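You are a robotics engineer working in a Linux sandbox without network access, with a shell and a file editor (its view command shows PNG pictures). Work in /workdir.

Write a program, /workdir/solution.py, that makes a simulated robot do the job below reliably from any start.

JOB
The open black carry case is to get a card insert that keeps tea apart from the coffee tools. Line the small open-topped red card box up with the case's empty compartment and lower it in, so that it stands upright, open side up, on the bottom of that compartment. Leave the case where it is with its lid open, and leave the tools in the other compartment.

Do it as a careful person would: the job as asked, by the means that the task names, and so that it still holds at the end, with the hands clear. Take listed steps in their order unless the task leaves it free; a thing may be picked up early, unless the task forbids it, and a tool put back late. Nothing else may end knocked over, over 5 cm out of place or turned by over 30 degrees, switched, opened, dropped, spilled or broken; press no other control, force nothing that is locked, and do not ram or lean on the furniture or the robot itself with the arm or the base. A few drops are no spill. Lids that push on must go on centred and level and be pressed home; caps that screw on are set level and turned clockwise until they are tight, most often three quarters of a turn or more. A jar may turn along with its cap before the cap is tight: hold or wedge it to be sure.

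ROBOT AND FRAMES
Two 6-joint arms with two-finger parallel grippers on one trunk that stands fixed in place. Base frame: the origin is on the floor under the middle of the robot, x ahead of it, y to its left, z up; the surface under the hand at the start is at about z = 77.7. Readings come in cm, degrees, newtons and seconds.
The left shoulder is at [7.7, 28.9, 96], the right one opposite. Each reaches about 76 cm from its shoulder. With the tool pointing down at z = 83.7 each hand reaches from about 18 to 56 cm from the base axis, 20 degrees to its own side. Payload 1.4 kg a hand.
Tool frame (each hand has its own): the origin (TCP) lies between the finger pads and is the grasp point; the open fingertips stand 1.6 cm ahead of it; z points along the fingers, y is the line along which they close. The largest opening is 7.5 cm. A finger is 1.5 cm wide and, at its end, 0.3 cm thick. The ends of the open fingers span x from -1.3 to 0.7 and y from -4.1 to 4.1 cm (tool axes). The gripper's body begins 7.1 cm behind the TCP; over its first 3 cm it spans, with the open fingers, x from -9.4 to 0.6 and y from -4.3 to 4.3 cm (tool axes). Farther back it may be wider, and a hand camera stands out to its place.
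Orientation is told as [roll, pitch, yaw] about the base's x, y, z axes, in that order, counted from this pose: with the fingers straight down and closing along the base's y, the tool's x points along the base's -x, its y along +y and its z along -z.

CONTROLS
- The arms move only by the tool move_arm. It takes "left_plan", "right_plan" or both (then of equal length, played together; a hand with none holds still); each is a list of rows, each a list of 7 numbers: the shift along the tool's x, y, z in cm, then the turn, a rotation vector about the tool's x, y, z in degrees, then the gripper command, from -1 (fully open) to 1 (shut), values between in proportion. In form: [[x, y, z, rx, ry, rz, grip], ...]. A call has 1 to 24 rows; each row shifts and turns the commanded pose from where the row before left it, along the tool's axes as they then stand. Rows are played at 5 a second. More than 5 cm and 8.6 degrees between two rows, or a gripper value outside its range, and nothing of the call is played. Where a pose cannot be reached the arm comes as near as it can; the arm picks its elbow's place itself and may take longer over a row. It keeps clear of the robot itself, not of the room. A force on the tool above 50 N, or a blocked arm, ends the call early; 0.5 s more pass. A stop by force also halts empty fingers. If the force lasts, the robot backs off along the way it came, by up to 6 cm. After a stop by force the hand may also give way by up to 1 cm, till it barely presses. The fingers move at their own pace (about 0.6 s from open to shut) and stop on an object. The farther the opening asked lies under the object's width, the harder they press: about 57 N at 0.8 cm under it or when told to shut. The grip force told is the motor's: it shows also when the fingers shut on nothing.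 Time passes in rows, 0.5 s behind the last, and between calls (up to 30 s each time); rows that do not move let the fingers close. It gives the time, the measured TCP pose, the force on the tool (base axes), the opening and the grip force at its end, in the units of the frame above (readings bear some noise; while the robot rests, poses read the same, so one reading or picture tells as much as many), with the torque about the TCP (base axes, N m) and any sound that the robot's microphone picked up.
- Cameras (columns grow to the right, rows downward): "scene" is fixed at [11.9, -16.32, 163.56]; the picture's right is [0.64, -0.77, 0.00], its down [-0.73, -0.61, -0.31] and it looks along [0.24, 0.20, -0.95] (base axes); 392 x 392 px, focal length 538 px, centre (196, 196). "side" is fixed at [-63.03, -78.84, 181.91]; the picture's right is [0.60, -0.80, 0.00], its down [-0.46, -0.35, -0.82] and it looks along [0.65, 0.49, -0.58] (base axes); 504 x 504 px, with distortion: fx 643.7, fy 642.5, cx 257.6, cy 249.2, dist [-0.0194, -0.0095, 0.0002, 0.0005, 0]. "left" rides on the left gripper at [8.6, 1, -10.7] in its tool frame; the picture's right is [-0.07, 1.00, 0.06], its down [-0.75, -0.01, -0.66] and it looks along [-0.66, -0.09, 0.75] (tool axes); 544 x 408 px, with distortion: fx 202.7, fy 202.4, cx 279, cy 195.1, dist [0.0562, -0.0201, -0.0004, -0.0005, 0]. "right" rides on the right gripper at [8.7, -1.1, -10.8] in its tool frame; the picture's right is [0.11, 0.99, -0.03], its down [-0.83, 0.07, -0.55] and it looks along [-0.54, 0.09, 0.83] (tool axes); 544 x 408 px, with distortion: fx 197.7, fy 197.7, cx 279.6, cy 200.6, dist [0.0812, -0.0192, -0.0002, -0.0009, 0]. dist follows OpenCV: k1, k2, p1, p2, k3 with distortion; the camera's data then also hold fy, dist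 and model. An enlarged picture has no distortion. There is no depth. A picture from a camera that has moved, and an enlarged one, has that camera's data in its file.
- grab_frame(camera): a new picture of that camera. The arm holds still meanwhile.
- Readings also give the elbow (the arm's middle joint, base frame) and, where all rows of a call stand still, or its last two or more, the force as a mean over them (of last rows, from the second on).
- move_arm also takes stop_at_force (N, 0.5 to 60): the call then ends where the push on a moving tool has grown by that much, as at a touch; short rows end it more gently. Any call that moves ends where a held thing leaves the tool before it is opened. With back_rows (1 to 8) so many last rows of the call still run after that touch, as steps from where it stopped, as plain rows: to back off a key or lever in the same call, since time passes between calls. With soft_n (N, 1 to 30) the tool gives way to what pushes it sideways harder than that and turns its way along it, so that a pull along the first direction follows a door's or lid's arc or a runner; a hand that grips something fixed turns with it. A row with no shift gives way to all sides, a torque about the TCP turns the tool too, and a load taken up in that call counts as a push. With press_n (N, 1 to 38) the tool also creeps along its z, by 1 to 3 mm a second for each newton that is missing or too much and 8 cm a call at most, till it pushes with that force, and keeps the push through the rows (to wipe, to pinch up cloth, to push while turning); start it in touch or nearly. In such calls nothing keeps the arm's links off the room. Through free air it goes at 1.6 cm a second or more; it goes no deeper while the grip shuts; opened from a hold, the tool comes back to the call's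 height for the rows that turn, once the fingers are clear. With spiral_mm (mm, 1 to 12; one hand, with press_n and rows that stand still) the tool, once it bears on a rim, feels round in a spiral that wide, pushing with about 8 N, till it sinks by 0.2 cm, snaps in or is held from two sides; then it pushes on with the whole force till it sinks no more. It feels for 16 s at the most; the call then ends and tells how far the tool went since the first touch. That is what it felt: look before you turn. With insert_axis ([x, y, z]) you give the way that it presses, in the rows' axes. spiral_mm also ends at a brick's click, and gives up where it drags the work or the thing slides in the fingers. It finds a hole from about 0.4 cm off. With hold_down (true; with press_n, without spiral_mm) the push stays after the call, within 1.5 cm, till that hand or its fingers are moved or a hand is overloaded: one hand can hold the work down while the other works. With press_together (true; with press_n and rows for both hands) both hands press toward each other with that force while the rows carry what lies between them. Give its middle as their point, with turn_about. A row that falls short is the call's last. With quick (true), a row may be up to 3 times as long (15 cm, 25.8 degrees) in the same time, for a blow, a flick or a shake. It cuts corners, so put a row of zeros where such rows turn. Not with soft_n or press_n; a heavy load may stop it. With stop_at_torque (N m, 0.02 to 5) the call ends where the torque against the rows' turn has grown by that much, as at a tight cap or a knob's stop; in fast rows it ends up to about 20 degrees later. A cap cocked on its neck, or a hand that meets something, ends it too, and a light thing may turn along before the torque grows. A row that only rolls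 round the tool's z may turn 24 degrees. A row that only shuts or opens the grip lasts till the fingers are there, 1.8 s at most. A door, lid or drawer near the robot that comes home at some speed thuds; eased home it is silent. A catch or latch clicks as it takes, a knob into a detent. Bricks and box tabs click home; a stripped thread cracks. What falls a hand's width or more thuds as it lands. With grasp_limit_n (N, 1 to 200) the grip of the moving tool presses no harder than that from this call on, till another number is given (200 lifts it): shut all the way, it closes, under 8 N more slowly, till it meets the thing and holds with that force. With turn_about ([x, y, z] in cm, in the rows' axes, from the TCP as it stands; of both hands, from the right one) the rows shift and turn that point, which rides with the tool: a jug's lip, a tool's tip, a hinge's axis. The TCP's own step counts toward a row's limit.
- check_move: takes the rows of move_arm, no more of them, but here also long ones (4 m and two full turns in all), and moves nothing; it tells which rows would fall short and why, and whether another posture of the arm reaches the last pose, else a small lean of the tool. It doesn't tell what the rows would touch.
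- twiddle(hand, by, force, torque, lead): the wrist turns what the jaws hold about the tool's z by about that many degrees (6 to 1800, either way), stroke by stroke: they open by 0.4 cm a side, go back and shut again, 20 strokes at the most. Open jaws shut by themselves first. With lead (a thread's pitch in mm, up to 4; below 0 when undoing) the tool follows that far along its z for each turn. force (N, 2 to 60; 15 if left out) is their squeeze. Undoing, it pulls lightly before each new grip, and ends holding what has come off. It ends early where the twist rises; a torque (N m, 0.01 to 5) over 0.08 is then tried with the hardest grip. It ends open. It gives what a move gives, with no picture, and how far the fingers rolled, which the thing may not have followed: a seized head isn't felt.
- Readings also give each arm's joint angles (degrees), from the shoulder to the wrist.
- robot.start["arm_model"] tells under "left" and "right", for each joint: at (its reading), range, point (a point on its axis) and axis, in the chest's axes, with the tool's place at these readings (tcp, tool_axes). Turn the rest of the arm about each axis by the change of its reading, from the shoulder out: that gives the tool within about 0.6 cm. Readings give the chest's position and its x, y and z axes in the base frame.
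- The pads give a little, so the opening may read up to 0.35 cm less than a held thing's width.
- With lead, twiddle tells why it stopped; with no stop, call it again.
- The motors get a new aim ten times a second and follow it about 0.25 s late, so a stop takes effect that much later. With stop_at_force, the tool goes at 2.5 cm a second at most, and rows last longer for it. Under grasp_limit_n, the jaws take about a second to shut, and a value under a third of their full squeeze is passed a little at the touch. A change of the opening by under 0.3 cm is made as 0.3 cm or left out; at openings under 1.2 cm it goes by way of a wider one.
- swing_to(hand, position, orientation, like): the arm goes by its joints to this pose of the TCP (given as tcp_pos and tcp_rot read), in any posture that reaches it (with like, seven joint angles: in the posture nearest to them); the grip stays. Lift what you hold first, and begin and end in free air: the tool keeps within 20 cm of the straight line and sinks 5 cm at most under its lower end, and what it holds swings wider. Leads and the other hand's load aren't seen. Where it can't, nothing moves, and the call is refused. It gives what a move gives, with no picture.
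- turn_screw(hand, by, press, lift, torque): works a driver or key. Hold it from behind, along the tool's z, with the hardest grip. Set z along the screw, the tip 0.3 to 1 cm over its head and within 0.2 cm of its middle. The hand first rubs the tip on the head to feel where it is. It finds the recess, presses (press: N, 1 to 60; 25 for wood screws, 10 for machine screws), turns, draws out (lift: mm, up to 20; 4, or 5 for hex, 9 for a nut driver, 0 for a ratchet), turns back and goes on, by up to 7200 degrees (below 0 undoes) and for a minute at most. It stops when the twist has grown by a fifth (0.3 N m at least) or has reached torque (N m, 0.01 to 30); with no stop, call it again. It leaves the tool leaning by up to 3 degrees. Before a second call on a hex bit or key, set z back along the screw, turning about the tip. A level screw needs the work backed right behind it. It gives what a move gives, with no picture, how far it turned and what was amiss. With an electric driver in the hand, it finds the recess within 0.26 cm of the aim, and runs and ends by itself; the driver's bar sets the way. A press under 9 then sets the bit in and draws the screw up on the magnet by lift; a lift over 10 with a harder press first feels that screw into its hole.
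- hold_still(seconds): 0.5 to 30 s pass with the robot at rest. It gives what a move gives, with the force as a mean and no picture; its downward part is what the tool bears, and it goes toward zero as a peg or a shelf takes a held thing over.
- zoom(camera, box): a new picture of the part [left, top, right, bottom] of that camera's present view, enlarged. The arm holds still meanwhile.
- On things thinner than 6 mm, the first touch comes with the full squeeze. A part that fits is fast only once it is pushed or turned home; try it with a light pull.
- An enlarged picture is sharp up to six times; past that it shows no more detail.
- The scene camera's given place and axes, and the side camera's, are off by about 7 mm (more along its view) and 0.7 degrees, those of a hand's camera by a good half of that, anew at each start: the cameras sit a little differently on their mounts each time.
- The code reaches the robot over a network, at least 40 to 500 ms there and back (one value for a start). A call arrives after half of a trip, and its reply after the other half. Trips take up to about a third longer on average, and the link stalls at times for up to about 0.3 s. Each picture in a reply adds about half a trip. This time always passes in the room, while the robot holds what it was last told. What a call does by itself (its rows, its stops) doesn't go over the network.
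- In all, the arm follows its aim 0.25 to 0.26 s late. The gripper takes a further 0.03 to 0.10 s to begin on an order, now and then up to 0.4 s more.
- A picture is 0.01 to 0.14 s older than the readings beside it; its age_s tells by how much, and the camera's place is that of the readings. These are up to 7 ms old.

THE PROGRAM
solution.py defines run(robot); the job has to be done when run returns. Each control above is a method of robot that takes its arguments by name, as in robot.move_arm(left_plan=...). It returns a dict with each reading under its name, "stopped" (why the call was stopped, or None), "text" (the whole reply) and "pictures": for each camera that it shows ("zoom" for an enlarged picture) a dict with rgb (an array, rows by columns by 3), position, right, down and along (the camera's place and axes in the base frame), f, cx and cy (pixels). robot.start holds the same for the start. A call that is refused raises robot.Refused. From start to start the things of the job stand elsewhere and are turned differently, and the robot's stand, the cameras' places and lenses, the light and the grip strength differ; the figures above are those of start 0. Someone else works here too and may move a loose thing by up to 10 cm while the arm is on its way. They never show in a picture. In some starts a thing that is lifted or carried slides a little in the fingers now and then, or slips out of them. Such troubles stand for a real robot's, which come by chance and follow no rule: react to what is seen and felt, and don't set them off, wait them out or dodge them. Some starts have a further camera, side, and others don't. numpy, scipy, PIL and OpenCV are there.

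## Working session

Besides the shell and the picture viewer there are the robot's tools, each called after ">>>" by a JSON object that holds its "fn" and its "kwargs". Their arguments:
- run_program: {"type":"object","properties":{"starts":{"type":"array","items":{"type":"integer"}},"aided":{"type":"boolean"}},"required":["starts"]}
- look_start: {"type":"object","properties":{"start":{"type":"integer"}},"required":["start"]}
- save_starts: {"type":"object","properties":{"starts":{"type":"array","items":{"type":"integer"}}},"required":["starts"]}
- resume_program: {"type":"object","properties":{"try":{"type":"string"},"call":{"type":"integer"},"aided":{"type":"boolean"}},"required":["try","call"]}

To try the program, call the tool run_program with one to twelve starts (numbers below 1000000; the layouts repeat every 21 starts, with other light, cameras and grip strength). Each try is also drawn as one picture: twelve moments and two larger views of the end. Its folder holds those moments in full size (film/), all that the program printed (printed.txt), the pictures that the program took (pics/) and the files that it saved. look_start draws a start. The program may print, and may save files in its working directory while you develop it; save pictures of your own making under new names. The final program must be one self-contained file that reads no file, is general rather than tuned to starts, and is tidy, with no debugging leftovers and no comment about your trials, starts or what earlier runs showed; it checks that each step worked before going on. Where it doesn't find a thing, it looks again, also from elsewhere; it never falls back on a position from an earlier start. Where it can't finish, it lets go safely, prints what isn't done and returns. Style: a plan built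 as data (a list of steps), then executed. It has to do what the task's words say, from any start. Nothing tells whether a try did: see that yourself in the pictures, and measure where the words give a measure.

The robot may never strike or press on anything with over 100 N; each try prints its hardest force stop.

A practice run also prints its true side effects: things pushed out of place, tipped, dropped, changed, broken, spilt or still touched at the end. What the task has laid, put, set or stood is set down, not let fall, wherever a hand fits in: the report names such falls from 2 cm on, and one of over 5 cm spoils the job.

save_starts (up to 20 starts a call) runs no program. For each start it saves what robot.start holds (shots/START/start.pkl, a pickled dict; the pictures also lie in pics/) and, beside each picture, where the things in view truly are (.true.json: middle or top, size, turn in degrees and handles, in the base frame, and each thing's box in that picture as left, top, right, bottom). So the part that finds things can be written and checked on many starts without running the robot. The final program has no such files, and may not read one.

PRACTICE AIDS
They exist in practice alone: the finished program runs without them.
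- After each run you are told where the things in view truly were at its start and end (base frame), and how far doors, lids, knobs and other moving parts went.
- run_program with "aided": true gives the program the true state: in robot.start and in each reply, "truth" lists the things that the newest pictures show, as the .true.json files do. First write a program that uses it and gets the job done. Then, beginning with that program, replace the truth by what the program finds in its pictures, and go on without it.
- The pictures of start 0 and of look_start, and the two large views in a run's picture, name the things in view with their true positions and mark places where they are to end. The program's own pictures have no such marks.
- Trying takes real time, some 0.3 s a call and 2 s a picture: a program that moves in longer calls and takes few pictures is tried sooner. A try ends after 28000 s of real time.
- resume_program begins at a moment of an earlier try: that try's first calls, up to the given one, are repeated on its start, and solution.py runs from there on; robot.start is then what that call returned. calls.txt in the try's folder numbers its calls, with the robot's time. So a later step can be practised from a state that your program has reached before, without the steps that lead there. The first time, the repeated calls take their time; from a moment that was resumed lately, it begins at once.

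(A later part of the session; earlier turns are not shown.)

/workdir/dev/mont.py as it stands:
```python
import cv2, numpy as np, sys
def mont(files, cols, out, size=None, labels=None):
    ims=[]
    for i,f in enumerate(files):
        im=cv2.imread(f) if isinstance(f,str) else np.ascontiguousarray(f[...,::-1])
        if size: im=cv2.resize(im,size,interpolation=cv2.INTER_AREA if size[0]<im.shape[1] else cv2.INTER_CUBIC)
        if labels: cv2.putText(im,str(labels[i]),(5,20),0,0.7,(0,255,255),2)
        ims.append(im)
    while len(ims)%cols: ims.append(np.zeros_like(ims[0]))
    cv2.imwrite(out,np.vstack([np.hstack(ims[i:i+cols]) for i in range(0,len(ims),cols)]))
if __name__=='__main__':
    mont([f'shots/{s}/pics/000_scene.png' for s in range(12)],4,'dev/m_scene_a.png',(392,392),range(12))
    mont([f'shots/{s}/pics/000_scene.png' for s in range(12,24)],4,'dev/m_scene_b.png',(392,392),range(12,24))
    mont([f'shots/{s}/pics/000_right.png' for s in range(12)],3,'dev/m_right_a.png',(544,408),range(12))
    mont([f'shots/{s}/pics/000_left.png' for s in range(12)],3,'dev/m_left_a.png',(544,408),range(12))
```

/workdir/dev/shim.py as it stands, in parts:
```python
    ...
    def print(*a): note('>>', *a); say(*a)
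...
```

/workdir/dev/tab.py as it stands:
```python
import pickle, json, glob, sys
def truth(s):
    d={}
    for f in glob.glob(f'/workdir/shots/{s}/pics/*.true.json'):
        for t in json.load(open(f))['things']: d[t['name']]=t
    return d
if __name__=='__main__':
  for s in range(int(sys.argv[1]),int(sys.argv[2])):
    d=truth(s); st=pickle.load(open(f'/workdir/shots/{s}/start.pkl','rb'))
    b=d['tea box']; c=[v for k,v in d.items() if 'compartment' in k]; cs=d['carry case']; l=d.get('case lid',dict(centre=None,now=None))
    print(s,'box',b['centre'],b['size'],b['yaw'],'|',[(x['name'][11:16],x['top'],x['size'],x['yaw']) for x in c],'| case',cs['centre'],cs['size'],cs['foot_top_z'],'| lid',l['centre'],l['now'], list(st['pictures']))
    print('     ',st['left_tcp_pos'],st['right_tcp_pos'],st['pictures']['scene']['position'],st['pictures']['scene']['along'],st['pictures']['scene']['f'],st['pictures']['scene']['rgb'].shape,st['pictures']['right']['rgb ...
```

View /workdir/runs/021_start205/film.png

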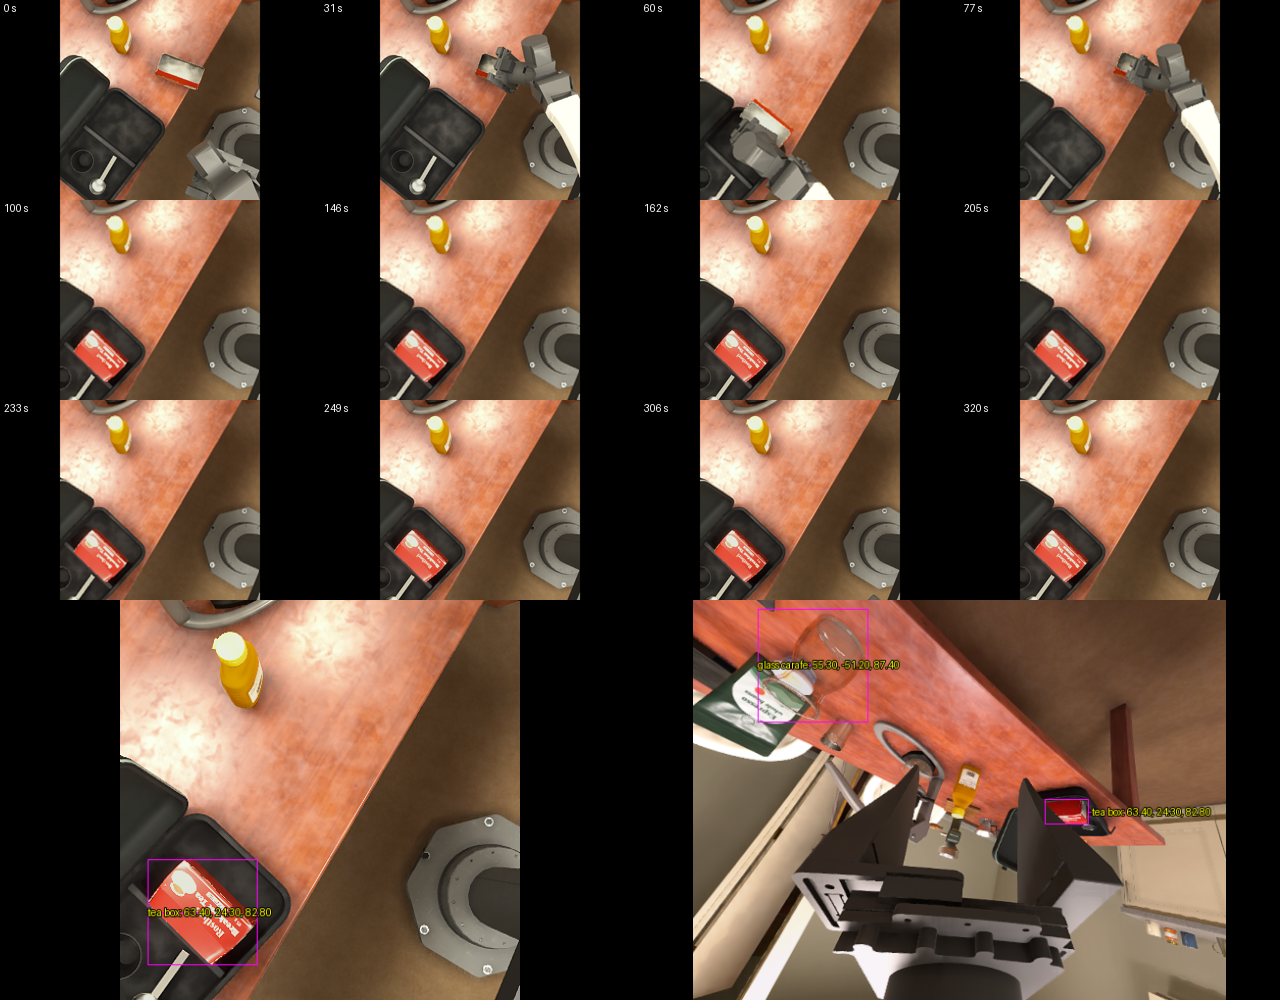

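```bash
cd /workdir && cp solution.py dev/solution_021.py && cp -r src dev/src_v3 && cat runs/021_start205/printed.txt && cat runs/021_start205/calls.txt | cut -c1-150 | head -70; cat build.sh; cat dev/shim.py 2>/dev/null || ls dev
```

```text
Could not carry the box over: the case is not where it was.
Could not lift the box: the case is not where it was.
Could not put the box back: something holds the left hand back.
Could not carry the box over: stopped in row 5 (left hand): the held thing left the tool; the commanded pose is now the measured one.
Could not find the box: it shows from nowhere.
Could not find the box: it shows from nowhere.
Could not find the box: it shows from nowhere.
Could not find the box: it shows from nowhere.
Could not find the box: it shows from nowhere.
Not done: the box does not stand in the empty compartment.
1 2.4 s move_arm
2 4.7 s move_arm
3 4.8 s grab_frame
4 4.9 s grab_frame
5 5.1 s grab_frame
6 25.9 s move_arm
7 27.1 s move_arm
8 27.2 s grab_frame
9 27.3 s grab_frame
10 27.4 s grab_frame
11 30.3 s move_arm
12 31.3 s move_arm
13 31.4 s grab_frame
14 31.5 s grab_frame
15 31.7 s grab_frame
16 34.2 s move_arm
17 35.0 s move_arm
18 35.1 s grab_frame
19 35.3 s grab_frame
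20 35.4 s grab_frame
21 40.1 s move_arm
22 41.3 s move_arm
23 42.9 s move_arm
24 44.1 s move_arm
25 44.2 s grab_frame
26 44.4 s grab_frame
27 44.5 s grab_frame
28 51.8 s move_arm
29 53.8 s move_arm
30 54.0 s grab_frame
31 54.1 s grab_frame
32 54.2 s grab_frame
33 58.9 s move_arm
34 59.9 s move_arm
35 60.7 s move_arm
36 60.8 s grab_frame
37 61.0 s grab_frame
38 61.1 s grab_frame
39 66.3 s move_arm
40 72.3 s move_arm
41 73.9 s move_arm
42 75.5 s move_arm
43 76.5 s move_arm
44 77.5 s move_arm
45 79.7 s move_arm
46 80.9 s move_arm
47 81.0 s grab_frame
48 81.2 s grab_frame
49 81.3 s grab_frame
50 88.5 s move_arm
51 90.4 s move_arm
52 91.8 s move_arm
53 94.0 s move_arm
54 99.6 s move_arm
55 100.8 s move_arm
56 100.9 s grab_frame
57 101.1 s grab_frame
58 101.2 s grab_frame
59 116.7 s move_arm
60 116.8 s grab_frame
61 117.0 s grab_frame
62 117.1 s grab_frame
63 130.5 s move_arm
64 130.6 s grab_frame
65 130.7 s grab_frame
66 130.9 s grab_frame
67 146.2 s move_arm
68 146.3 s grab_frame
69 146.4 s grab_frame
70 146.6 s grab_frame
#!/bin/sh
# ./build.sh [dev [a,b]]: concatenates src/ into solution.py (dev adds the logging shim; a,b = test release when the box middle is between a and b cm outside the case outline)
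cd /workdir && cat src/[a-z]_*.py > solution.py
[ "$1" = dev ] && sed "s/^DROP = None/DROP = ${2:-None}/" dev/shim.py >> solution.py
python -c "import ast;ast.parse(open('solution.py').read())" && wc -l solution.py


# ---- dev shim
import pickle, time, builtins, functools, traceback
_run = run
DROP = None
def run(robot):
    global print
    log = open('log.txt', 'w'); say = builtins.print
    def note(*a): say(*a, file=log, flush=True)
    def print(*a): note('>>', *a); say(*a)
    np.set_printoptions(precision=2, suppress=True, linewidth=200)
    phase = ['', 0]; calls = []; T = {t['name']: t for t in robot.start.get('truth') or []}
    def slim(r): return dict(r, pictures={c: dict(p, rgb=None) for c, p in r['pictures'].items()}, truth=[t for t in r.get('truth') or [] if t['name'] in ('tea box', 'carry case')])
    class Rec:
        start = robot.start; Refused = robot.Refused
        def __getattr__(self, name):
            def call(**kw):
                r = getattr(robot, name)(**kw)
                calls.append((name, kw, slim(r)))
                for t in r.get('truth') or []: T[t['name']] = t
                return r
            return call
    def state(j):
        s = ''
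        if 'tea box' in T and len(j.estimate.known) == 2:
            b, c = T['tea box'], T['carry case']; C = shift([*c['centre'][:2], c['foot_top_z'][0]]) @ turn(2, c['yaw']); sz = c['size'][0] / 31
            true = place(inv(C), np.array([b['centre']]))[0]; rel = inv(j.pose('tray')) @ j.pose('box')
            s = 'true %s yaw %.0f tilt %.0f foot %.1f | err %s %.1f tilt %.0f' % (true, wrap(b['yaw'] - c['yaw'] - 90, 180), b['tilt'], b['foot_top_z'][0] - C[2, 3], place(rel, np.array([[0, 0, 3.9 * sz]]))[0] - true, wrap(yaw_of(rel) - b['yaw'] + c['yaw'], 180), tilt_of(rel))
        if j.grasp:
            h = j.grasp.hand; s += ' | %s w %.2f F %s grip %s j %s' % (h[0], j.body.width(h), j.body.readings[h + '_force'], inv(j.held())[:3, 3], j.estimate.x[JOINT_ERROR[h]].round(1))
            if j.estimate.holder: s += ' rot %s' % (as_six(j.held() @ j.grasp.tool)[3:] * (np.sign(j.held()[1, 3]), 1, 1)).round(0)
        return s
    def wrap_method(cls, name, after):
        f = getattr(cls, name)
        def g(self, *a, **k):
            r = f(self, *a, **k); after(self, a, r); return r
        setattr(cls, name, g)
    wrap_method(Estimate, 'observe', lambda e, a, r: len(a[1]) == 2 and note('     obs c %.0f/%.0f b %.0f/%.0f' % (r[0]['case'], r[1]['case'], r[0]['box'], r[1]['box'])))
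    wrap_method(Estimate, 'search', lambda e, a, r: note('     search', a[1], '%.0f' % r[1], r[0].x[:7] if a[1] == 'case' else r[0].x[6:13]))
    wrap_method(Estimate, 'shine', lambda e, a, r: r and note('     shine', a[0].camera, a[1], '%.3f' % r))
    cg = choose_grasp
    def cg2(*a):
        g = cg(*a); note('     grasp', g.hand, '%.1f' % g.cost, g.tool[:3, 3], 'lean %.0f' % (180 - tilt_of(g.source @ g.tool)), 'to', (inv(a[1].case.pose) @ g.target)[:3, 3]); return g
    pp = plan_path
    def pp2(*a, **k):
        r = pp(*a, **k); note('     gap %.1f' % r[1])
        if type(DROP) is tuple and k.get('held') is not None and not phase[1]:
            phase[1] = 1; d = DROP[0] + (DROP[1] - DROP[0]) * (int(robot.start['left_tcp_pos'][0] * 100) % 11) / 10
            path = resample(r[0], 200); c = a[1].case
            dist = outline_distance((inv(c.pose) @ a[0].forward(path)[0] @ k['held'])[:, :3, 3], CASE_HALF * c.size, CASE_CORNER)
            n = max((dist < d).argmax(), 2); note('     DROP at', d, n)
            return resample(path[:n], max(n // 7, 3)), r[1]
        return r
    look = Job.look
    def look2(j):
        if phase[1] == 1:
            phase[1] = 2; j.body.set_opening(j.grasp.hand, 1.6); j.body.set_opening(j.grasp.hand, 0); raise Setback('test drop')
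        look(j)
    Job.look = look2
    globals().update(choose_grasp=cg2, plan_path=pp2)
    perform = Job.perform
    def logged(name, step):
        def g(j):
            phase[0] = step.__name__
            try:
                if DROP == 1 and step.__name__ == 'pinch_wall' and not phase[1]:
                    phase[1] = 3; j.grasp.tool = shift(1.6 * UP) @ j.grasp.tool
                if DROP == 1 and step.__name__ == 'lower_box' and phase[1] < 5:
                    phase[1] += 1; j.guide(lambda: j.at_target(1.8), 0.5); raise Setback('test')
                step(j)
            finally: note('%-14s #%d t %.0f cpu %.0f' % (step.__name__[:14], len(calls), j.body.readings['t'], time.process_time()), state(j))
        return name, g
    Job.perform = lambda self, plan: perform(self, [logged(*s) for s in plan])
    try: _run(Rec())
    except Exception: note(traceback.format_exc()); raise
    finally:
        if type(robot).__name__ != 'Replay': pickle.dump(dict(start=slim(robot.start), calls=calls), open('calls.pkl', 'wb'))
```

```bash
cd /workdir && ./build.sh dev
```

```text
1465 solution.py
```

>>> {"fn": "run_program", "kwargs": {"starts": [205,208,210], "aided": true}}

```text
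start 205: the program ran to its end; ended at 89 s after 66 calls; force stops 0; side effects: none; picture: runs/022_start205/film.png
truly, at the start (base frame, cm): tea box middle [52.2, -9.3, 82.6], turned -176.0 degrees; carry case right compartment top [60.6, 13.3, 79.3], turned -103.0 degrees; zip slider middle [53.7, 35.7, 83.2], slid to 24.12 (shut 0.0, open 24.1); carry case middle [62.5, 21.2, 81.2], turned -103.0 degrees; coffee scoop middle [60.3, 29.6, 80.6], turned -96.0 degrees; dosing funnel middle [68.0, 28.4, 81.2], turned -101.0 degrees
truly, at the end (base frame, cm): tea box middle [61.2, 13.4, 83.4], turned 167.0 degrees; carry case right compartment top [60.6, 13.3, 79.3], turned -103.0 degrees; zip slider middle [53.7, 35.7, 83.2], slid to 24.12 (shut 0.0, open 24.1); glass carafe middle [55.3, -51.2, 87.4], turned -126.0 degrees
truly, parts that move: zip slider slides from 0 (shut) to 241 (open) mm: 241.2 at the start, 241.2 to 241.2 on the way, 241.2 at the end; golden syrup bottle flip lid turns from 0 (shut) to 150 (open) degrees: -0 at the start, -0 to -0 on the way, -0 at the end; case lid turns from 0 (shut) to 105 (open) degrees: 105 at the start, 105 to 105 on the way, 105 at the end; press piston slides from -1 (shut) to 89 (open) mm: -0 at the start, -0 to -0 on the way, -0 at the end; press lever turns from 0 (shut) to 110 (open) degrees: -0 at the start, -0 to -0 on the way, -0 at the end; dial turns from 0 (shut) to 355 (open) degrees: 0 at the start, 0 to 0 on the way, 0 at the end
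Done: the box stands upright in the empty compartment.

start 208: the program ran to its end; ended at 379 s after 205 calls; force stops 0; side effects: case was pushed out of place; picture: runs/022_start208/film.png
truly, at the start (base frame, cm): tea box middle [51.9, -13.7, 82.2], turned -145.0 degrees; carry case right compartment top [67.1, 7.8, 79.0], turned 3.0 degrees; glass carafe middle [55.7, -59.4, 87.0], turned -43.0 degrees; dosing funnel middle [50.7, 10.4, 80.6], turned 6.0 degrees; coffee scoop middle [51.8, 2.8, 80.1], turned 11.0 degrees; case lid middle [58.2, 23.9, 93.3], turned to 105.0 degrees (shut 0.0, open 105.0); zip slider middle [47.9, -5.2, 82.8], slid to 23.87 (shut 0.0, open 23.9); long spoon middle [50.9, -69.5, 78.9], turned -46.0 degrees; tamping mat middle [48.7, -78.2, 78.3], turned -103.0 degrees; coffee tamper middle [50.2, -79.1, 80.9], turned -93.0 degrees; carry case middle [59.1, 7.3, 80.8], turned 3.0 degrees; coffee leveller middle [46.8, -84.6, 80.4], turned -93.0 degrees; cream pot lid middle [68.4, -67.5, 82.1], turned -128.0 degrees; cream pot middle [68.4, -67.5, 80.2], turned -128.0 degrees; steel milk jug middle [56.1, 45.5, 84.1], turned 159.0 degrees
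truly, at the end (base frame, cm): tea box middle [69.9, 23.9, 83.0], turned -73.0 degrees; carry case right compartment top [69.9, 24.4, 79.0], turned 18.0 degrees; case lid middle [57.4, 37.0, 93.7], turned to 100.3 degrees (shut 0.0, open 105.0); dosing funnel middle [53.3, 22.8, 80.6], turned 20.0 degrees; coffee scoop middle [56.3, 15.7, 80.1], turned 25.0 degrees; steel milk jug middle [56.1, 45.5, 84.1], turned 159.0 degrees
truly, parts that move: case lid turns from 0 (shut) to 105 (open) degrees: 105 at the start, 100.2 to 105 on the way, 100.3 at the end; zip slider slides from 0 (shut) to 239 (open) mm: 238.7 at the start, 238.7 to 238.7 on the way, 238.7 at the end; press piston slides from -1 (shut) to 88 (open) mm: -0 at the start, -0 to -0 on the way, -0 at the end; press lever turns from 0 (shut) to 110 (open) degrees: -0 at the start, -0 to -0 on the way, -0 at the end; mill crank turns from 0 (shut) to 360 (open) degrees: -0 at the start, -0 to -0 on the way, -0 at the end; dial turns from 0 (shut) to 355 (open) degrees: 0.2 at the start, 0.2 to 0.3 on the way, 0.3 at the end
Could not carry the box over: the case is not where it was.
Could not lift the box: the case is not where it was.
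Could not carry the box over: stopped in row 8 (left hand): the held thing left the tool; the commanded pose is now the measured one.
Could not get a firm hold: the box has slid in the fingers.
Done: the box stands upright in the empty compartment.

start 210: the program ran to its end; ended at 86 s after 62 calls; force stops 0; side effects: none; picture: runs/022_start210/film.png
truly, at the start (base frame, cm): tea box middle [39.4, -21.5, 81.7], turned 52.0 degrees; carry case right compartment top [40.8, 5.2, 78.5], turned -169.0 degrees; carry case middle [48.7, 6.8, 80.3], turned -169.0 degrees; case lid middle [52.0, -9.5, 92.9], turned to 105.0 degrees (shut 0.0, open 105.0); dosing funnel middle [57.5, 4.9, 80.2], turned -166.0 degrees; coffee scoop middle [55.4, 12.4, 79.6], turned -161.0 degrees; zip slider middle [58.1, 20.8, 82.3], slid to 23.93 (shut 0.0, open 23.9); press lever middle [60.5, -42.5, 103.1], turned to -0.0 degrees (shut 0.0, open 110.0); brew cylinder middle [64.5, -36.7, 94.0], turned -124.0 degrees; filter basket middle [64.1, -34.1, 89.7], turned 107.0 degrees; lever espresso press middle [62.1, -40.4, 91.8], turned -125.0 degrees; cut glass bowl middle [63.8, -36.3, 81.8], turned -97.0 degrees; rubber cup pad middle [64.4, -37.1, 78.6], turned -125.0 degrees; glass carafe middle [37.2, -63.8, 86.5], turned -62.0 degrees; dial middle [66.7, 32.8, 82.6], turned to 0.0 degrees (shut 0.0, open 355.0); kitchen timer middle [66.7, 32.8, 79.5], turned -110.0 degrees
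truly, at the end (base frame, cm): tea box middle [41.3, 5.3, 82.5], turned 101.0 degrees; carry case right compartment top [40.8, 5.2, 78.5], turned -169.0 degrees; case lid middle [52.0, -9.5, 92.9], turned to 105.0 degrees (shut 0.0, open 105.0); press lever middle [60.5, -42.5, 103.1], turned to -0.0 degrees (shut 0.0, open 110.0); press piston middle [64.8, -36.4, 95.3], slid to -0.0 (shut -0.1, open 8.9); brew cylinder middle [64.5, -36.7, 94.0], turned -124.0 degrees; zip slider middle [58.1, 20.8, 82.3], slid to 23.93 (shut 0.0, open 23.9); filter basket middle [64.1, -34.1, 89.7], turned 107.0 degrees; carry case middle [48.7, 6.8, 80.3], turned -169.0 degrees
truly, parts that move: case lid turns from 0 (shut) to 105 (open) degrees: 105 at the start, 105 to 105 on the way, 105 at the end; zip slider slides from 0 (shut) to 239 (open) mm: 239.3 at the start, 239.3 to 239.3 on the way, 239.3 at the end; press lever turns from 0 (shut) to 110 (open) degrees: -0 at the start, -0 to -0 on the way, -0 at the end; dial turns from 0 (shut) to 355 (open) degrees: 0 at the start, 0 to 0 on the way, 0 at the end; press piston slides from -1 (shut) to 89 (open) mm: -0 at the start, -0 to -0 on the way, -0 at the end; mill crank turns from 0 (shut) to 360 (open) degrees: -0 at the start, -0 to -0 on the way, -0 at the end
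Done: the box stands upright in the empty compartment.
```

```bash
cd /workdir && cut -c1-230 runs/022_start208/log.txt | head -60; echo; cut -c1-230 runs/022_start205/log.txt | head -45
```

```text
raise_hands    #2 t 6 cpu 0 
     search case 117 [ 58.89   7.56   3.65  77.23   1.04 101.86   1.  ]
find_case      #5 t 6 cpu 4 
     search box 40 [  1.03  52.01 -13.79   4.11   0.09  -0.1   35.79]
     search box 42 [  1.01  51.92 -14.04   4.54   0.31  -0.43  35.88]
     search box 3 [  1.    50.14 -11.03   3.66   0.01  -0.08  35.56]
     search box 39 [  1.02  52.03 -13.91   4.38 -38.71   0.63 215.58]
     search box 41 [  1.02  52.06 -13.82   4.37  -0.55 -16.96 215.99]
     search box 37 [  1.02  51.93 -13.97   4.47   0.41  -0.43  35.83]
find_box       #5 t 6 cpu 17 true [ -8.29 -20.59   4.  ] yaw -58 tilt 0 foot 0.0 | err [-0.22 -0.17  0.06] 0.1 tilt 0
     shine scene -1 0.164
     shine left -1 0.130
     shine right -1 0.086
find_empty_com #5 t 6 cpu 17 true [ -8.29 -20.59   4.  ] yaw -58 tilt 0 foot 0.0 | err [-0.22 -0.17  0.06] 0.1 tilt 0
raise_hands    #5 t 6 cpu 17 true [ -8.29 -20.59   4.  ] yaw -58 tilt 0 foot 0.0 | err [-0.22 -0.17  0.06] 0.1 tilt 0
     grasp left 11.5 [-6.79  0.32  7.62] lean 50 to [ 7.94 -0.    0.84]
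     gap 4.4
     obs c 70/0 b 40/0
     obs c 70/0 b 42/0
reach_over_box #10 t 32 cpu 19 true [ -8.29 -20.59   4.  ] yaw -58 tilt 0 foot 0.0 | err [-0.27 -0.13  0.06] -0.3 tilt 0 | l w 4.21 F [-0.5, -0.1, -0.1] grip [ 8.35 -0.03 13.97] j [ 0.4  0.7 -0.2  2.2 -1.4 -0. ]
     obs c 79/0 b 28/0
     obs c 79/0 b 28/0
line_up_finger #16 t 39 cpu 21 true [ -8.29 -20.59   4.  ] yaw -58 tilt 0 foot 0.0 | err [-0.31 -0.13  0.05] -0.3 tilt 0 | l w 4.21 F [9.4, -6.0, -0.3] grip [ 6.76 -0.35 11.01] j [ 0.3  0.7 -0.1  2.7 -1.3  0.3]
     obs c 77/0 b 23/0
     obs c 77/0 b 22/0
pinch_wall     #23 t 54 cpu 22 true [ -8.29 -20.59   4.  ] yaw -58 tilt 0 foot 0.0 | err [-0.34 -0.1   0.03] -0.3 tilt 0 | l w 0.27 F [1.4, 0.1, 1.1] grip [ 7.35 -0.34  7.47] j [ 0.5  0.7 -0.1  2.5 -1.1  0.4] rot [-1.  0.  0.]
     obs c 79/0 b 27/0
     obs c 79/0 b 30/0
lift_box       #28 t 58 cpu 23 true [ -8.38 -20.49   7.4 ] yaw -57 tilt 1 foot 3.2 | err [-0.36 -0.12  0.19] -1.0 tilt 3 | l w 0.27 F [8.7, -7.3, -1.7] grip [ 7.3  -0.22  7.4 ] j [ 0.3  0.6 -0.2  3.4 -0.6  0.7] rot [1. 1. 1.]
check_hold     #28 t 58 cpu 23 true [ -8.38 -20.49   7.4 ] yaw -57 tilt 1 foot 3.2 | err [-0.36 -0.12  0.19] -1.0 tilt 3 | l w 0.27 F [8.7, -7.3, -1.7] grip [ 7.3  -0.22  7.4 ] j [ 0.3  0.6 -0.2  3.4 -0.6  0.7] rot [1. 1. 1.]
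     gap 2.7
     obs c 0/211 b 18/0
     obs c 0/214 b 17/0
     search case 34 [ 61.38  22.78  18.72  77.39   1.04 101.49   1.01]
carry_box      #33 t 70 cpu 28 true [ -2.68 -18.27  11.2 ] yaw -17 tilt 4 foot 6.7 | err [ 9.04 15.18 -0.51] 14.1 tilt 3 | l w 0.27 F [-11.7, -0.9, -4.0] grip [ 7.3  -0.22  7.4 ] j [ 0.3  0.6 -0.2  3.4 -0.6  0.7] rot [1. 1. 1.]
>> Could not carry the box over: the case is not where it was.
     obs c 0/210 b 17/0
     obs c 0/212 b 16/0
     search case 20 [ 61.24  23.55  18.51  77.51   1.04 101.26   1.01]
lift_box       #37 t 77 cpu 32 true [ -2.61 -18.08  12.2 ] yaw -17 tilt 3 foot 7.8 | err [ 8.93 15.27 -0.39] 14.4 tilt 3 | l w 0.27 F [-5.8, -0.9, -5.1] grip [ 7.3  -0.22  7.4 ] j [ 0.3  0.6 -0.2  3.4 -0.6  0.7] rot [1. 1. 1.]
>> Could not lift the box: the case is not where it was.
     gap 2.8
put_box_back   #41 t 95 cpu 32 true [-21.37 -30.49   4.  ] yaw -73 tilt 1 foot 0.0 | err [12.18  9.93  0.09] 14.3 tilt 2 | l w 0.27 F [0.3, -0.5, 0.9] grip [ 7.3  -0.22  7.4 ] j [ 0.3  0.6 -0.2  3.4 -0.6  0.7] rot [1. 1. 1.]
let_go         #42 t 97 cpu 32 true [-21.4  -30.58   4.  ] yaw -73 tilt 0 foot 0.0 | err [12.13 10.14  0.85] 14.3 tilt 0 | l w 2.77 F [0.4, -0.4, 0.7] grip [ 7.26 -0.64  6.76] j [ 0.3  0.6 -0.2  3.4 -0.6  0.7]
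let_go         #43 t 98 cpu 32 true [-21.4  -30.58   4.  ] yaw -73 tilt 0 foot 0.0 | err [12.13 10.14  0.85] 14.3 tilt 0 | l w 2.77 F [-0.5, -1.0, -0.5] grip [ 7.26 -0.64  6.76] j [ 0.3  0.6 -0.2  3.4 -0.6  0.7]
lift_hand      #44 t 101 cpu 32 true [-21.4  -30.58   4.  ] yaw -73 tilt 0 foot 0.0 | err [12.13 10.14  0.85] 14.3 tilt 0 | l w 2.77 F [-3.2, 2.7, -2.6] grip [ 7.14 -0.65 12.72] j [ 0.3  0.6 -0.2  3.4 -0.6  0.7]
     gap 3.3
withdraw       #46 t 108 cpu 33 true [-21.4  -30.58   4.  ] yaw -73 tilt 0 foot 0.0 | err [12.13 10.14  0.85] 14.3 tilt 0
raise_hands    #46 t 108 cpu 33 true [-21.4  -30.58   4.  ] yaw -73 tilt 0 foot 0.0 | err [12.13 10.14  0.85] 14.3 tilt 0
     search case 116 [ 61.81  22.19  17.97  77.7    1.04 101.08   1.01]
find_case      #49 t 108 cpu 35 
     search box 43 [  1.01  50.83 -13.79   4.14   0.21  -0.08  34.82]
     search box 45 [  1.01  50.77 -13.91   4.43   0.85  -0.4   35.14]
     search box 3 [  1.01  50.36 -12.75   2.94   1.67  -0.16  35.56]
     search box 43 [  1.01  50.88 -13.89   4.27 -39.86   0.63 214.47]
     search box 44 [  1.01  50.73 -13.8    4.32   1.58 -18.35  34.59]
     search box 41 [  1.01  50.78 -13.85   4.36   1.29  -0.53  35.19]
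find_box       #49 t 108 cpu 47 true [-21.4  -30.58   4.  ] yaw -73 tilt 0 foot 0.0 | err [-0.12 -0.35  0.1 ] -0.0 tilt 0
find_empty_com #49 t 108 cpu 47 true [-21.4  -30.58   4.  ] yaw -73 tilt 0 foot 0.0 | err [-0.12 -0.35  0.1 ] -0.0 tilt 0
raise_hands    #49 t 108 cpu 47 true [-21.4  -30.58   4.  ] yaw -73 tilt 0 foot 0.0 | err [-0.12 -0.35  0.1 ] -0.0 tilt 0

raise_hands    #2 t 5 cpu 0 
     search case 124 [ 63.01  21.19 256.92  79.11   1.04 104.28   1.  ]
find_case      #5 t 5 cpu 4 
     search box 24 [  0.99  52.76  -9.22   3.99  -0.03   0.09 184.39]
     search box 25 [  0.98  52.67  -9.34   4.29  -0.37   0.79 184.51]
     search box 3 [  0.99  58.96 -21.43   3.33  10.31   0.19 184.26]
     search box 24 [  0.99  52.85  -9.3    3.99 -39.51   1.06 184.73]
     search box 27 [  0.99  52.85  -9.16   3.95   0.33 -18.38   4.37]
     search box 22 [ 0.99 52.87 -9.15  4.05  0.67 -1.05  4.58]
find_box       #5 t 5 cpu 17 true [32.04 -3.18  4.1 ] yaw 17 tilt 0 foot 0.0 | err [-0.26  0.03 -0.1 ] 0.5 tilt 0
     shine scene -1 0.141
     shine left -1 0.116
     shine right -1 0.044
find_empty_com #5 t 5 cpu 17 true [32.04 -3.18  4.1 ] yaw 17 tilt 0 foot 0.0 | err [-0.26  0.03 -0.1 ] 0.5 tilt 0
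raise_hands    #5 t 5 cpu 17 true [32.04 -3.18  4.1 ] yaw 17 tilt 0 foot 0.0 | err [-0.26  0.03 -0.1 ] 0.5 tilt 0
     grasp left 4.0 [0.51 3.06 7.27] lean 50 to [7.89 0.   0.83]
     gap 4.9
     obs c 86/0 b 10/12
     obs c 86/0 b 10/12
reach_over_box #10 t 28 cpu 18 true [32.04 -3.18  4.1 ] yaw 17 tilt 0 foot 0.0 | err [-0.27  0.04 -0.1 ] 0.3 tilt 0 | l w 4.20 F [-6.9, 8.6, -1.7] grip [-0.51 -3.64 13.94] j [ 0.3 -0.1  1.  -1.4 -1.2 -0.9]
     obs c 90/0 b 9/13
     obs c 90/0 b 12/12
line_up_finger #15 t 32 cpu 20 true [32.04 -3.18  4.1 ] yaw 17 tilt 0 foot 0.0 | err [-0.3   0.11 -0.1 ] 0.3 tilt 0 | l w 4.20 F [0.5, 0.0, 1.3] grip [-0.18 -3.12 10.53] j [ 0.2 -0.3  1.5 -1.7 -1.2 -0.7]
     obs c 80/0 b 7/12
     obs c 80/0 b 9/12
pinch_wall     #22 t 42 cpu 21 true [32.31 -3.01  4.2 ] yaw 17 tilt 1 foot 0.0 | err [-0.61 -0.07 -0.2 ] 0.2 tilt 1 | l w 0.25 F [-2.3, 0.8, 0.7] grip [-0.45 -2.86  7.  ] j [-0.  -0.2  1.7 -2.5 -1.3 -0.5] rot [0. 0. 0.]
     obs c 99/0 b 5/15
     obs c 99/0 b 5/15
lift_box       #27 t 45 cpu 22 true [32.25 -3.23  7.5 ] yaw 17 tilt 2 foot 3.3 | err [-0.76  0.3  -0.17] 2.6 tilt 4 | l w 0.25 F [-3.6, 4.8, -3.4] grip [-0.32 -2.93  6.91] j [ 0.2 -0.1  1.7 -2.5 -1.2 -0.5] rot [ 4. -0.  1.]
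check_hold     #27 t 45 cpu 22 true [32.25 -3.23  7.5 ] yaw 17 tilt 2 foot 3.3 | err [-0.76  0.3  -0.17] 2.6 tilt 4 | l w 0.25 F [-3.6, 4.8, -3.4] grip [-0.32 -2.93  6.91] j [ 0.2 -0.1  1.7 -2.5 -1.2 -0.5] rot [ 4. -0.  1.]
     gap 2.7
     obs c 82/0 b 10/0
     obs c 82/0 b 10/4
carry_box      #32 t 55 cpu 24 true [ 9.05 -0.99 10.3 ] yaw -2 tilt 3 foot 5.8 | err [-0.12 -0.1  -0.02] 0.5 tilt 3 | l w 0.25 F [7.3, -2.2, -1.2] grip [-0.31 -3.17  7.09] j [-0.4 -0.4  1.  -0.4 -1.1 -1.7] rot [ 2. -2.  2.]
     obs c 86/0 b 7/5
     obs c 86/0 b 11/4
line_up_box    #40 t 61 cpu 26 true [ 7.86  0.17 10.5 ] yaw 0 tilt 1 foot 6.3 | err [-0.13 -0.02 -0.25] 0.2 tilt 2 | l w 0.25 F [1.7, -0.6, 1.1] grip [-0.18 -3.21  7.33] j [-0.4 -0.3  0.6 -0.2 -1.2 -2. ] rot [ 2. -0.  2.]
     obs c 80/0 b 13/0
     obs c 80/0 b 12/0
     obs c 82/0 b 13/0
     obs c 82/0 b 12/0
lower_box      #56 t 74 cpu 29 true [7.92 0.39 5.3 ] yaw 0 tilt 3 foot 0.8 | err [-0.19  0.11 -0.17] 0.1 tilt 0 | l w 0.25 F [0.2, 0.4, 1.3] grip [-0.14 -3.25  7.48] j [-0.2 -0.3 -0.1  0.8 -1.2 -1.9] rot [2. 1. 1.]
let_go         #57 t 77 cpu 29 true [7.89 0.49 4.9 ] yaw 0 tilt 0 foot 0.8 | err [-0.16 -0.01 -0.02] 0.1 tilt 0 | l w 2.77 F [1.4, -0.2, -0.2] grip [-0.51 -3.27  7.95] j [-0.2 -0.3 -0.1  0.8 -1.2 -1.9]
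lift_hand      #58 t 79 cpu 29 true [7.89 0.49 4.9 ] yaw 0 tilt 0 foot 0.8 | err [-0.16 -0.01 -0.02] 0.1 tilt 0 | l w 2.77 F [-5.6, 0.8, -3.6] grip [-0.42 -3.23 13.74] j [-0.2 -0.3 -0.1  0.8 -1.2 -1.9]
     obs c 88/0 b 12/0
```

View /workdir/runs/022_start208/film.png

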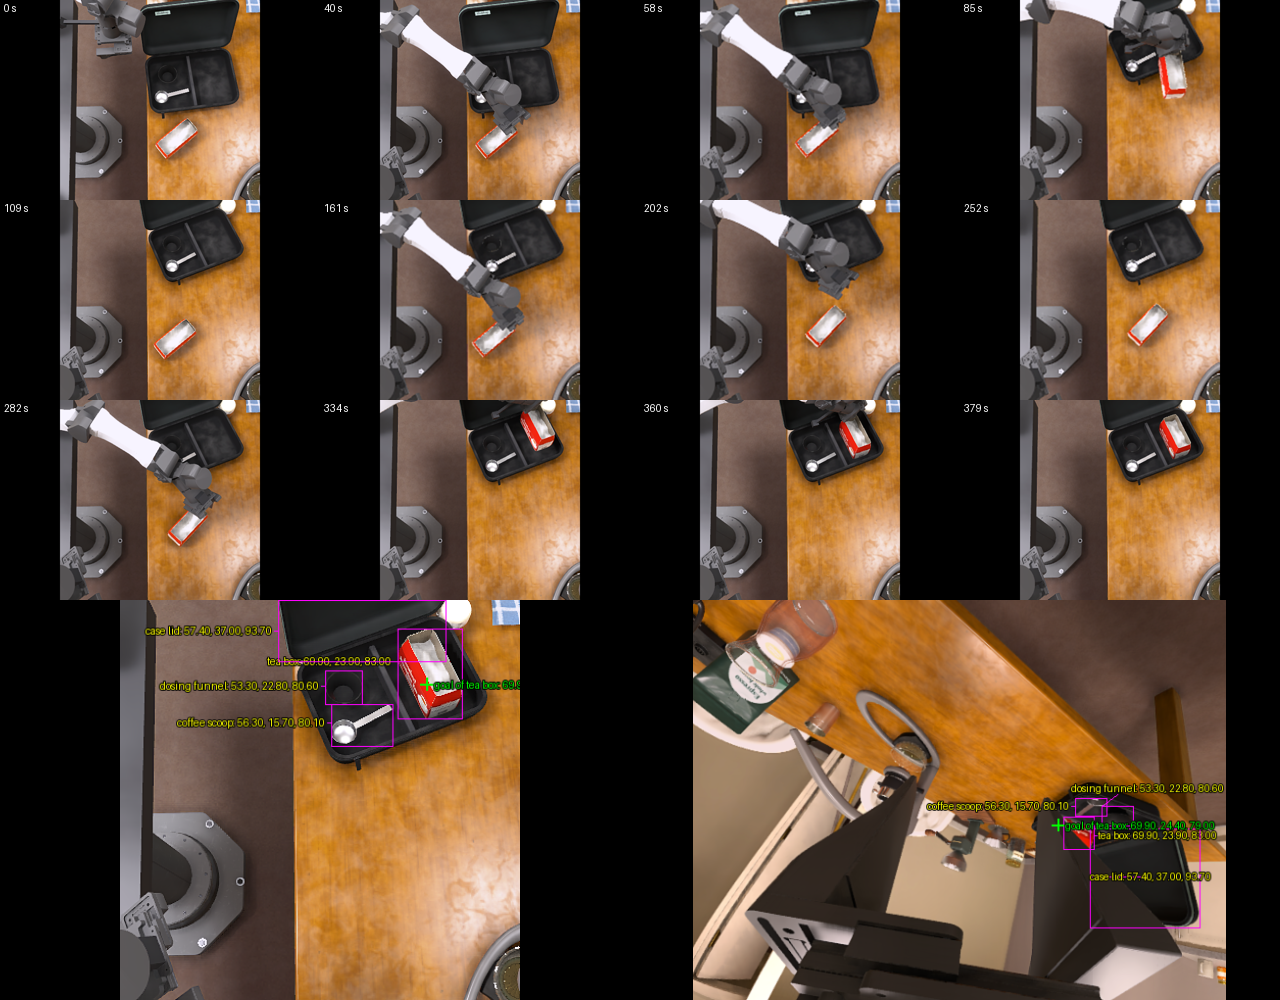

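```bash
cd /workdir && cat dev/t1.py; cat dev/replay.py; cat dev/common.py | head -60; python dev/t1.py 022_start208 23 42
```

```text
import sys; sys.path.insert(0,'/workdir/dev')
from replay import *
d=sys.argv[1]; a,b=int(sys.argv[2]),int(sys.argv[3])
R=load(d,False); body=Body(Fake(R['start'])); T={t['name']:t for t in R['start']['truth']}
for i,(n,kw,r) in enumerate(R['calls'][:b]):
    T.update({t['name']:t for t in r.get('truth') or []})
    if n=='move_arm':
        body.readings=r
        for h in HANDS:
            for row in kw.get(h+'_plan',[]): body.aim[h]=body.aim[h]@nudge(np.array(row[:6]))
            if r['stopped'] and h+'_plan' in kw: body.aim[h]=body.reading(h)
        if i+1>=a:
            h=[h for h in HANDS if h+'_plan' in kw][0]; B=T['tea box']
            print(i+1,len(kw[h+'_plan']),'aim',body.aim[h][:3,3],'at',body.reading(h)[:3,3],'lead',body.lead(h).round(1),'F',r[h+'_force'],'box',B['centre'],B['yaw'],B['tilt'])
    elif i+1>=a and kw['camera']=='right': print('   look')
# replay(run_dir): runs the current src on recorded replies (valid while it makes the same calls)
import sys; sys.path.insert(0,'/workdir/dev')
from common import *
def load(d,pics=True):
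    R=pickle.load(open(f'/workdir/runs/{d}/calls.pkl','rb'))
    F={c:sorted(glob.glob(f'/workdir/runs/{d}/pics/*_{c}.png')) for c in ('scene','left','right','side')}
    for r in [R['start']]+[c[2] for c in R['calls']] if pics else []:
        for c,p in r['pictures'].items(): p['rgb']=cv2.imread(F[c].pop(0))[...,::-1]
    return R
class End(Exception): pass
class Replay:
    class Refused(Exception): pass
    def __init__(s,d,upto=None): R=load(d); s.start=R['start']; s.calls=R['calls'][:upto]; s.i=0; s.T={t['name']:t for t in s.start.get('truth') or []}
    def __getattr__(s,name):
        def call(**kw):
            if s.i>=len(s.calls) or s.calls[s.i][0]!=name: raise End(s.i)
            s.i+=1; r=s.calls[s.i-1][2]; s.T.update({t['name']:t for t in r.get('truth') or []}); return r
        return call
def looks(d):
    R=load(d); body=Body(Fake(R['start'])); out=[]; cur=[]; T={t['name']:t for t in R['start'].get('truth') or []}
    for i,(n,kw,r) in enumerate(R['calls']):
        T.update({t['name']:t for t in r.get('truth') or []})
        if n=='grab_frame':
            cur.append(View(kw['camera'],r['pictures'][kw['camera']],body))
            if len(cur)==3: out.append((i+1,cur,dict(T))); cur=[]
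        else: body.readings=r
    return body,out
import sys,pickle,time,glob,os
os.environ.setdefault('OPENBLAS_NUM_THREADS','1')
sys.path.insert(0,'/workdir/dev')
from tab import truth
from mont import mont
for _f in sorted(glob.glob('/workdir/src/[a-z]_*.py')): exec(compile(open(_f).read(),_f,'exec'))
np.set_printoptions(precision=2,suppress=True,linewidth=200)
def true_poses(d):
    c=d['carry case']; b=d['tea box']; s=c['size'][0]/31
    C=shift([*c['centre'][:2],c['foot_top_z'][0]])@turn(2,c['yaw']); B=shift([*b['centre'][:2],b['centre'][2]-3.9*s])@turn(2,b['yaw'])
    return Case(C,s,105.0),B
def start_of(k): return pickle.load(open(f'/workdir/shots/{k}/start.pkl','rb'))
def rec_of(k):
    return pickle.load(open(sorted(glob.glob(f'/workdir/runs/00[5-7]_start{k}/rec.pkl'))[-1],'rb'))
RECS=[0,1,4,8,12,16,19,20,23,27,31,35,38]
class Fake:
    def __init__(s,st): s.start=st
def overlay(est,view,x=None,edges=(),size=None,parts=None,crop=None):
    x=est.x if x is None else x
    K=2; im=cv2.resize(np.uint8(255*(np.clip(view.rgb,0,255)/255)**0.8),None,fx=K,fy=K,interpolation=cv2.INTER_CUBIC)
    pts=[]
    for part in parts or [p for t in est.known for p in PARTS[t]]:
        o=est.outline(view,part,x); P=est.seen_from(view,part,x)
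        a=view.pixels(place(P,o.points-o.along*o.lengths[:,None]*.35)); b=view.pixels(place(P,o.points+o.along*o.lengths[:,None]*.35))
        for i in np.flatnonzero(a[2]&b[2]):
            cv2.line(im,(int(a[0][i]*K*16)-8,int(a[1][i]*K*16)-8),(int(b[0][i]*K*16)-8,int(b[1][i]*K*16)-8),[(0,255,0),(0,255,255),(0,255,255),(0,0,255)][o.kinds[i]],1,cv2.LINE_AA,4); pts.append((a[0][i]*K,a[1][i]*K))
    if crop and pts:
        lo,hi=np.min(pts,0),np.max(pts,0); c=(lo+hi)/2; w=max(hi[0]-lo[0],(hi[1]-lo[1])*4/3)*crop+20
        im=cv2.getRectSubPix(im,(int(w),int(w*.75)),tuple(map(float,c)))
    return im
23 3 aim [ 57.23 -11.42  85.92] at [ 57.65 -11.18  86.4 ] lead [-0.3  0.6 -0.6  1.   0.4 -0.2] F [1.4, 0.1, 1.1] box [51.9, -13.7, 82.2] -145.0 0
24 5 aim [ 57.61 -11.15  90.41] at [ 57.08 -10.53  87.53] lead [-0.1 -1.8 -1.  -0.7  0.3 -0. ] F [-3.6, 2.1, -3.5] box [51.1, -13.1, 83.3] -144.0 3
25 3 aim [ 57.98 -11.62  92.91] at [ 57.65 -10.92  90.1 ] lead [-0.2 -1.6 -1.1 -0.7  0.4 -0.3] F [8.7, -7.3, -1.7] box [51.8, -13.6, 85.6] -144.0 1
   look
29 24 aim [63.7   4.19 94.89] at [62.72  2.08 92.4 ] lead [ 1.  -1.6 -1.2  0.9 -4.   1.6] F [-3.9, -0.4, -4.8] box [60.5, -4.6, 88.7] -100.0 4
30 6 aim [67.1  13.89 94.79] at [66.21 11.1  92.79] lead [ 1.5 -0.9 -1.4  0.5 -3.8  2.4] F [-11.7, -0.9, -4.0] box [65.3, 3.9, 89.2] -88.0 4
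   look
34 2 aim [67.04 13.91 96.13] at [66.12 11.35 93.97] lead [ 1.5 -0.9 -1.5  0.3 -3.3  2.2] F [-5.8, -0.9, -5.1] box [65.2, 4.3, 90.2] -89.0 3
   look
38 7 aim [66.09 11.36 97.97] at [65.64 11.43 97.31] lead [ 0.1  0.  -0.7 -0.8  0.1  0.1] F [-10.7, 4.1, -5.1] box [64.6, 4.7, 93.5] -89.0 2
39 24 aim [ 56.85 -11.61  89.61] at [ 56.53 -11.05  88.18] lead [-0.  -0.8 -0.2 -1.3  0.7 -0. ] F [-10.2, 8.2, -3.3] box [50.9, -14.4, 84.0] -138.0 2
40 7 aim [ 57.51 -11.08  90.33] at [ 57.16 -10.73  88.94] lead [ 0.1 -0.6 -0.8 -0.5  0.8 -0. ] F [6.2, -5.2, -1.5] box [51.1, -13.5, 84.7] -145.0 1
41 4 aim [ 57.54 -11.1   86.33] at [ 57.34 -10.92  86.41] lead [ 0.2  0.4  0.1 -1.2  0.7 -0. ] F [0.3, -0.5, 0.9] box [51.4, -13.7, 82.2] -145.0 1
42 3 aim [ 57.54 -11.1   86.33] at [ 57.38 -11.08  86.56] lead [ 0.2  0.4 -0.1 -0.5  0.3 -0. ] F [0.4, -0.4, 0.7] box [51.4, -13.8, 82.2] -145.0 0
```

```bash
cd /workdir && ls runs/022_start208/pics | head -40; ls runs/022_start208/film; ls runs/021_start205/pics | head -40; ls runs/021_start205/film
```

```text
000_left.json
000_left.png
000_right.json
000_right.png
000_scene.json
000_scene.png
000_side.json
000_side.png
004_scene.json
004_scene.png
005_left.json
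005_left.png
006_right.json
006_right.png
010_scene.json
010_scene.png
011_left.json
011_left.png
012_right.json
012_right.png
017_scene.json
017_scene.png
018_left.json
018_left.png
019_right.json
019_right.png
023_scene.json
023_scene.png
024_left.json
024_left.png
025_right.json
025_right.png
032_scene.json
032_scene.png
033_left.json
033_left.png
034_right.json
034_right.png
038_scene.json
038_scene.png
00_0s.png
01_40s.png
02_58s.png
03_85s.png
04_109s.png
05_161s.png
06_202s.png
07_252s.png
08_282s.png
09_334s.png
10_360s.png
11_379s.png
000_left.json
000_left.png
000_right.json
000_right.png
000_scene.json
000_scene.png
000_side.json
000_side.png
003_scene.json
003_scene.png
004_left.json
004_left.png
005_right.json
005_right.png
009_scene.json
009_scene.png
010_left.json
010_left.png
011_right.json
011_right.png
014_scene.json
014_scene.png
015_left.json
015_left.png
016_right.json
016_right.png
019_scene.json
019_scene.png
020_left.json
020_left.png
021_right.json
021_right.png
027_scene.json
027_scene.png
028_left.json
028_left.png
029_right.json
029_right.png
033_scene.json
033_scene.png
00_0s.png
01_31s.png
02_60s.png
03_77s.png
04_100s.png
05_146s.png
06_162s.png
07_205s.png
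08_233s.png
09_249s.png
10_306s.png
11_320s.png
```

```bash
cd /workdir && cat dev/mont.py; python - <<'E'
import cv2,numpy as np,glob
d='runs/022_start208/pics/'
fs=[d+'038_scene.png',d+'039_left.png',d+'040_right.png','runs/022_start208/film/03_85s.png']
ims=[cv2.imread(f) for f in fs]
print([i.shape for i in ims])
ims=[cv2.resize(np.uint8(255*(i/255)**0.7),(int(i.shape[1]*560/i.shape[0]),560),interpolation=cv2.INTER_CUBIC) for i in ims]
a=np.hstack(ims[:2]); b=np.hstack([ims[3],ims[2]])
cv2.imwrite('pics/a208.png',np.vstack([a,b]))
E
```

```text
import cv2, numpy as np, sys
def mont(files, cols, out, size=None, labels=None):
    ims=[]
    for i,f in enumerate(files):
        im=cv2.imread(f) if isinstance(f,str) else np.ascontiguousarray(f[...,::-1])
        if size: im=cv2.resize(im,size,interpolation=cv2.INTER_AREA if size[0]<im.shape[1] else cv2.INTER_CUBIC)
        if labels: cv2.putText(im,str(labels[i]),(5,20),0,0.7,(0,255,255),2)
        ims.append(im)
    while len(ims)%cols: ims.append(np.zeros_like(ims[0]))
    cv2.imwrite(out,np.vstack([np.hstack(ims[i:i+cols]) for i in range(0,len(ims),cols)]))
if __name__=='__main__':
    mont([f'shots/{s}/pics/000_scene.png' for s in range(12)],4,'dev/m_scene_a.png',(392,392),range(12))
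    mont([f'shots/{s}/pics/000_scene.png' for s in range(12,24)],4,'dev/m_scene_b.png',(392,392),range(12,24))
    mont([f'shots/{s}/pics/000_right.png' for s in range(12)],3,'dev/m_right_a.png',(544,408),range(12))
    mont([f'shots/{s}/pics/000_left.png' for s in range(12)],3,'dev/m_left_a.png',(544,408),range(12))
[(392, 392, 3), (408, 544, 3), (408, 544, 3), (400, 640, 3)]Traceback (most recent call last):
  File "<stdin>", line 8, in <module>
    return _nx.concatenate(arrs, 0, dtype=dtype, casting=casting)
           ~~~~~~~~~~~~~~~^^^^^^^^^^^^^^^^^^^^^^^^^^^^^^^^^^^^^^^
ValueError: all the input array dimensions except for the concatenation axis must match exactly, but along dimension 1, the array at index 0 has size 1306 and the array at index 1 has size 1642
```

View /workdir/pics/a208.png

```text
The path /workdir/pics/a208.png does not exist. Please provide a valid path.
```

```bash
cd /workdir && cat > dev/sheet.py <<'E'
import cv2,numpy as np,sys
out,cols=sys.argv[1],int(sys.argv[2]); W,H=1300//cols,int(1300//cols*.75)
tiles=[]
for f in sys.argv[3:]:
    i=cv2.imread(f); k=min(W/i.shape[1],H/i.shape[0]); i=cv2.resize(np.uint8(255*(i/255)**0.7),None,fx=k,fy=k,interpolation=cv2.INTER_CUBIC)[:H,:W]
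    t=np.zeros((H,W,3),np.uint8); t[:i.shape[0],:i.shape[1]]=i; tiles.append(t)
while len(tiles)%cols: tiles.append(0*tiles[0])
cv2.imwrite(out,np.vstack([np.hstack(tiles[i:i+cols]) for i in range(0,len(tiles),cols)]))
E
d=runs/022_start208/pics; e=runs/021_start205/pics; python dev/sheet.py pics/a208.png 2 $d/038_scene.png $d/039_left.png $e/033_scene.png $e/034_left.png
```

```text
(no output)
```

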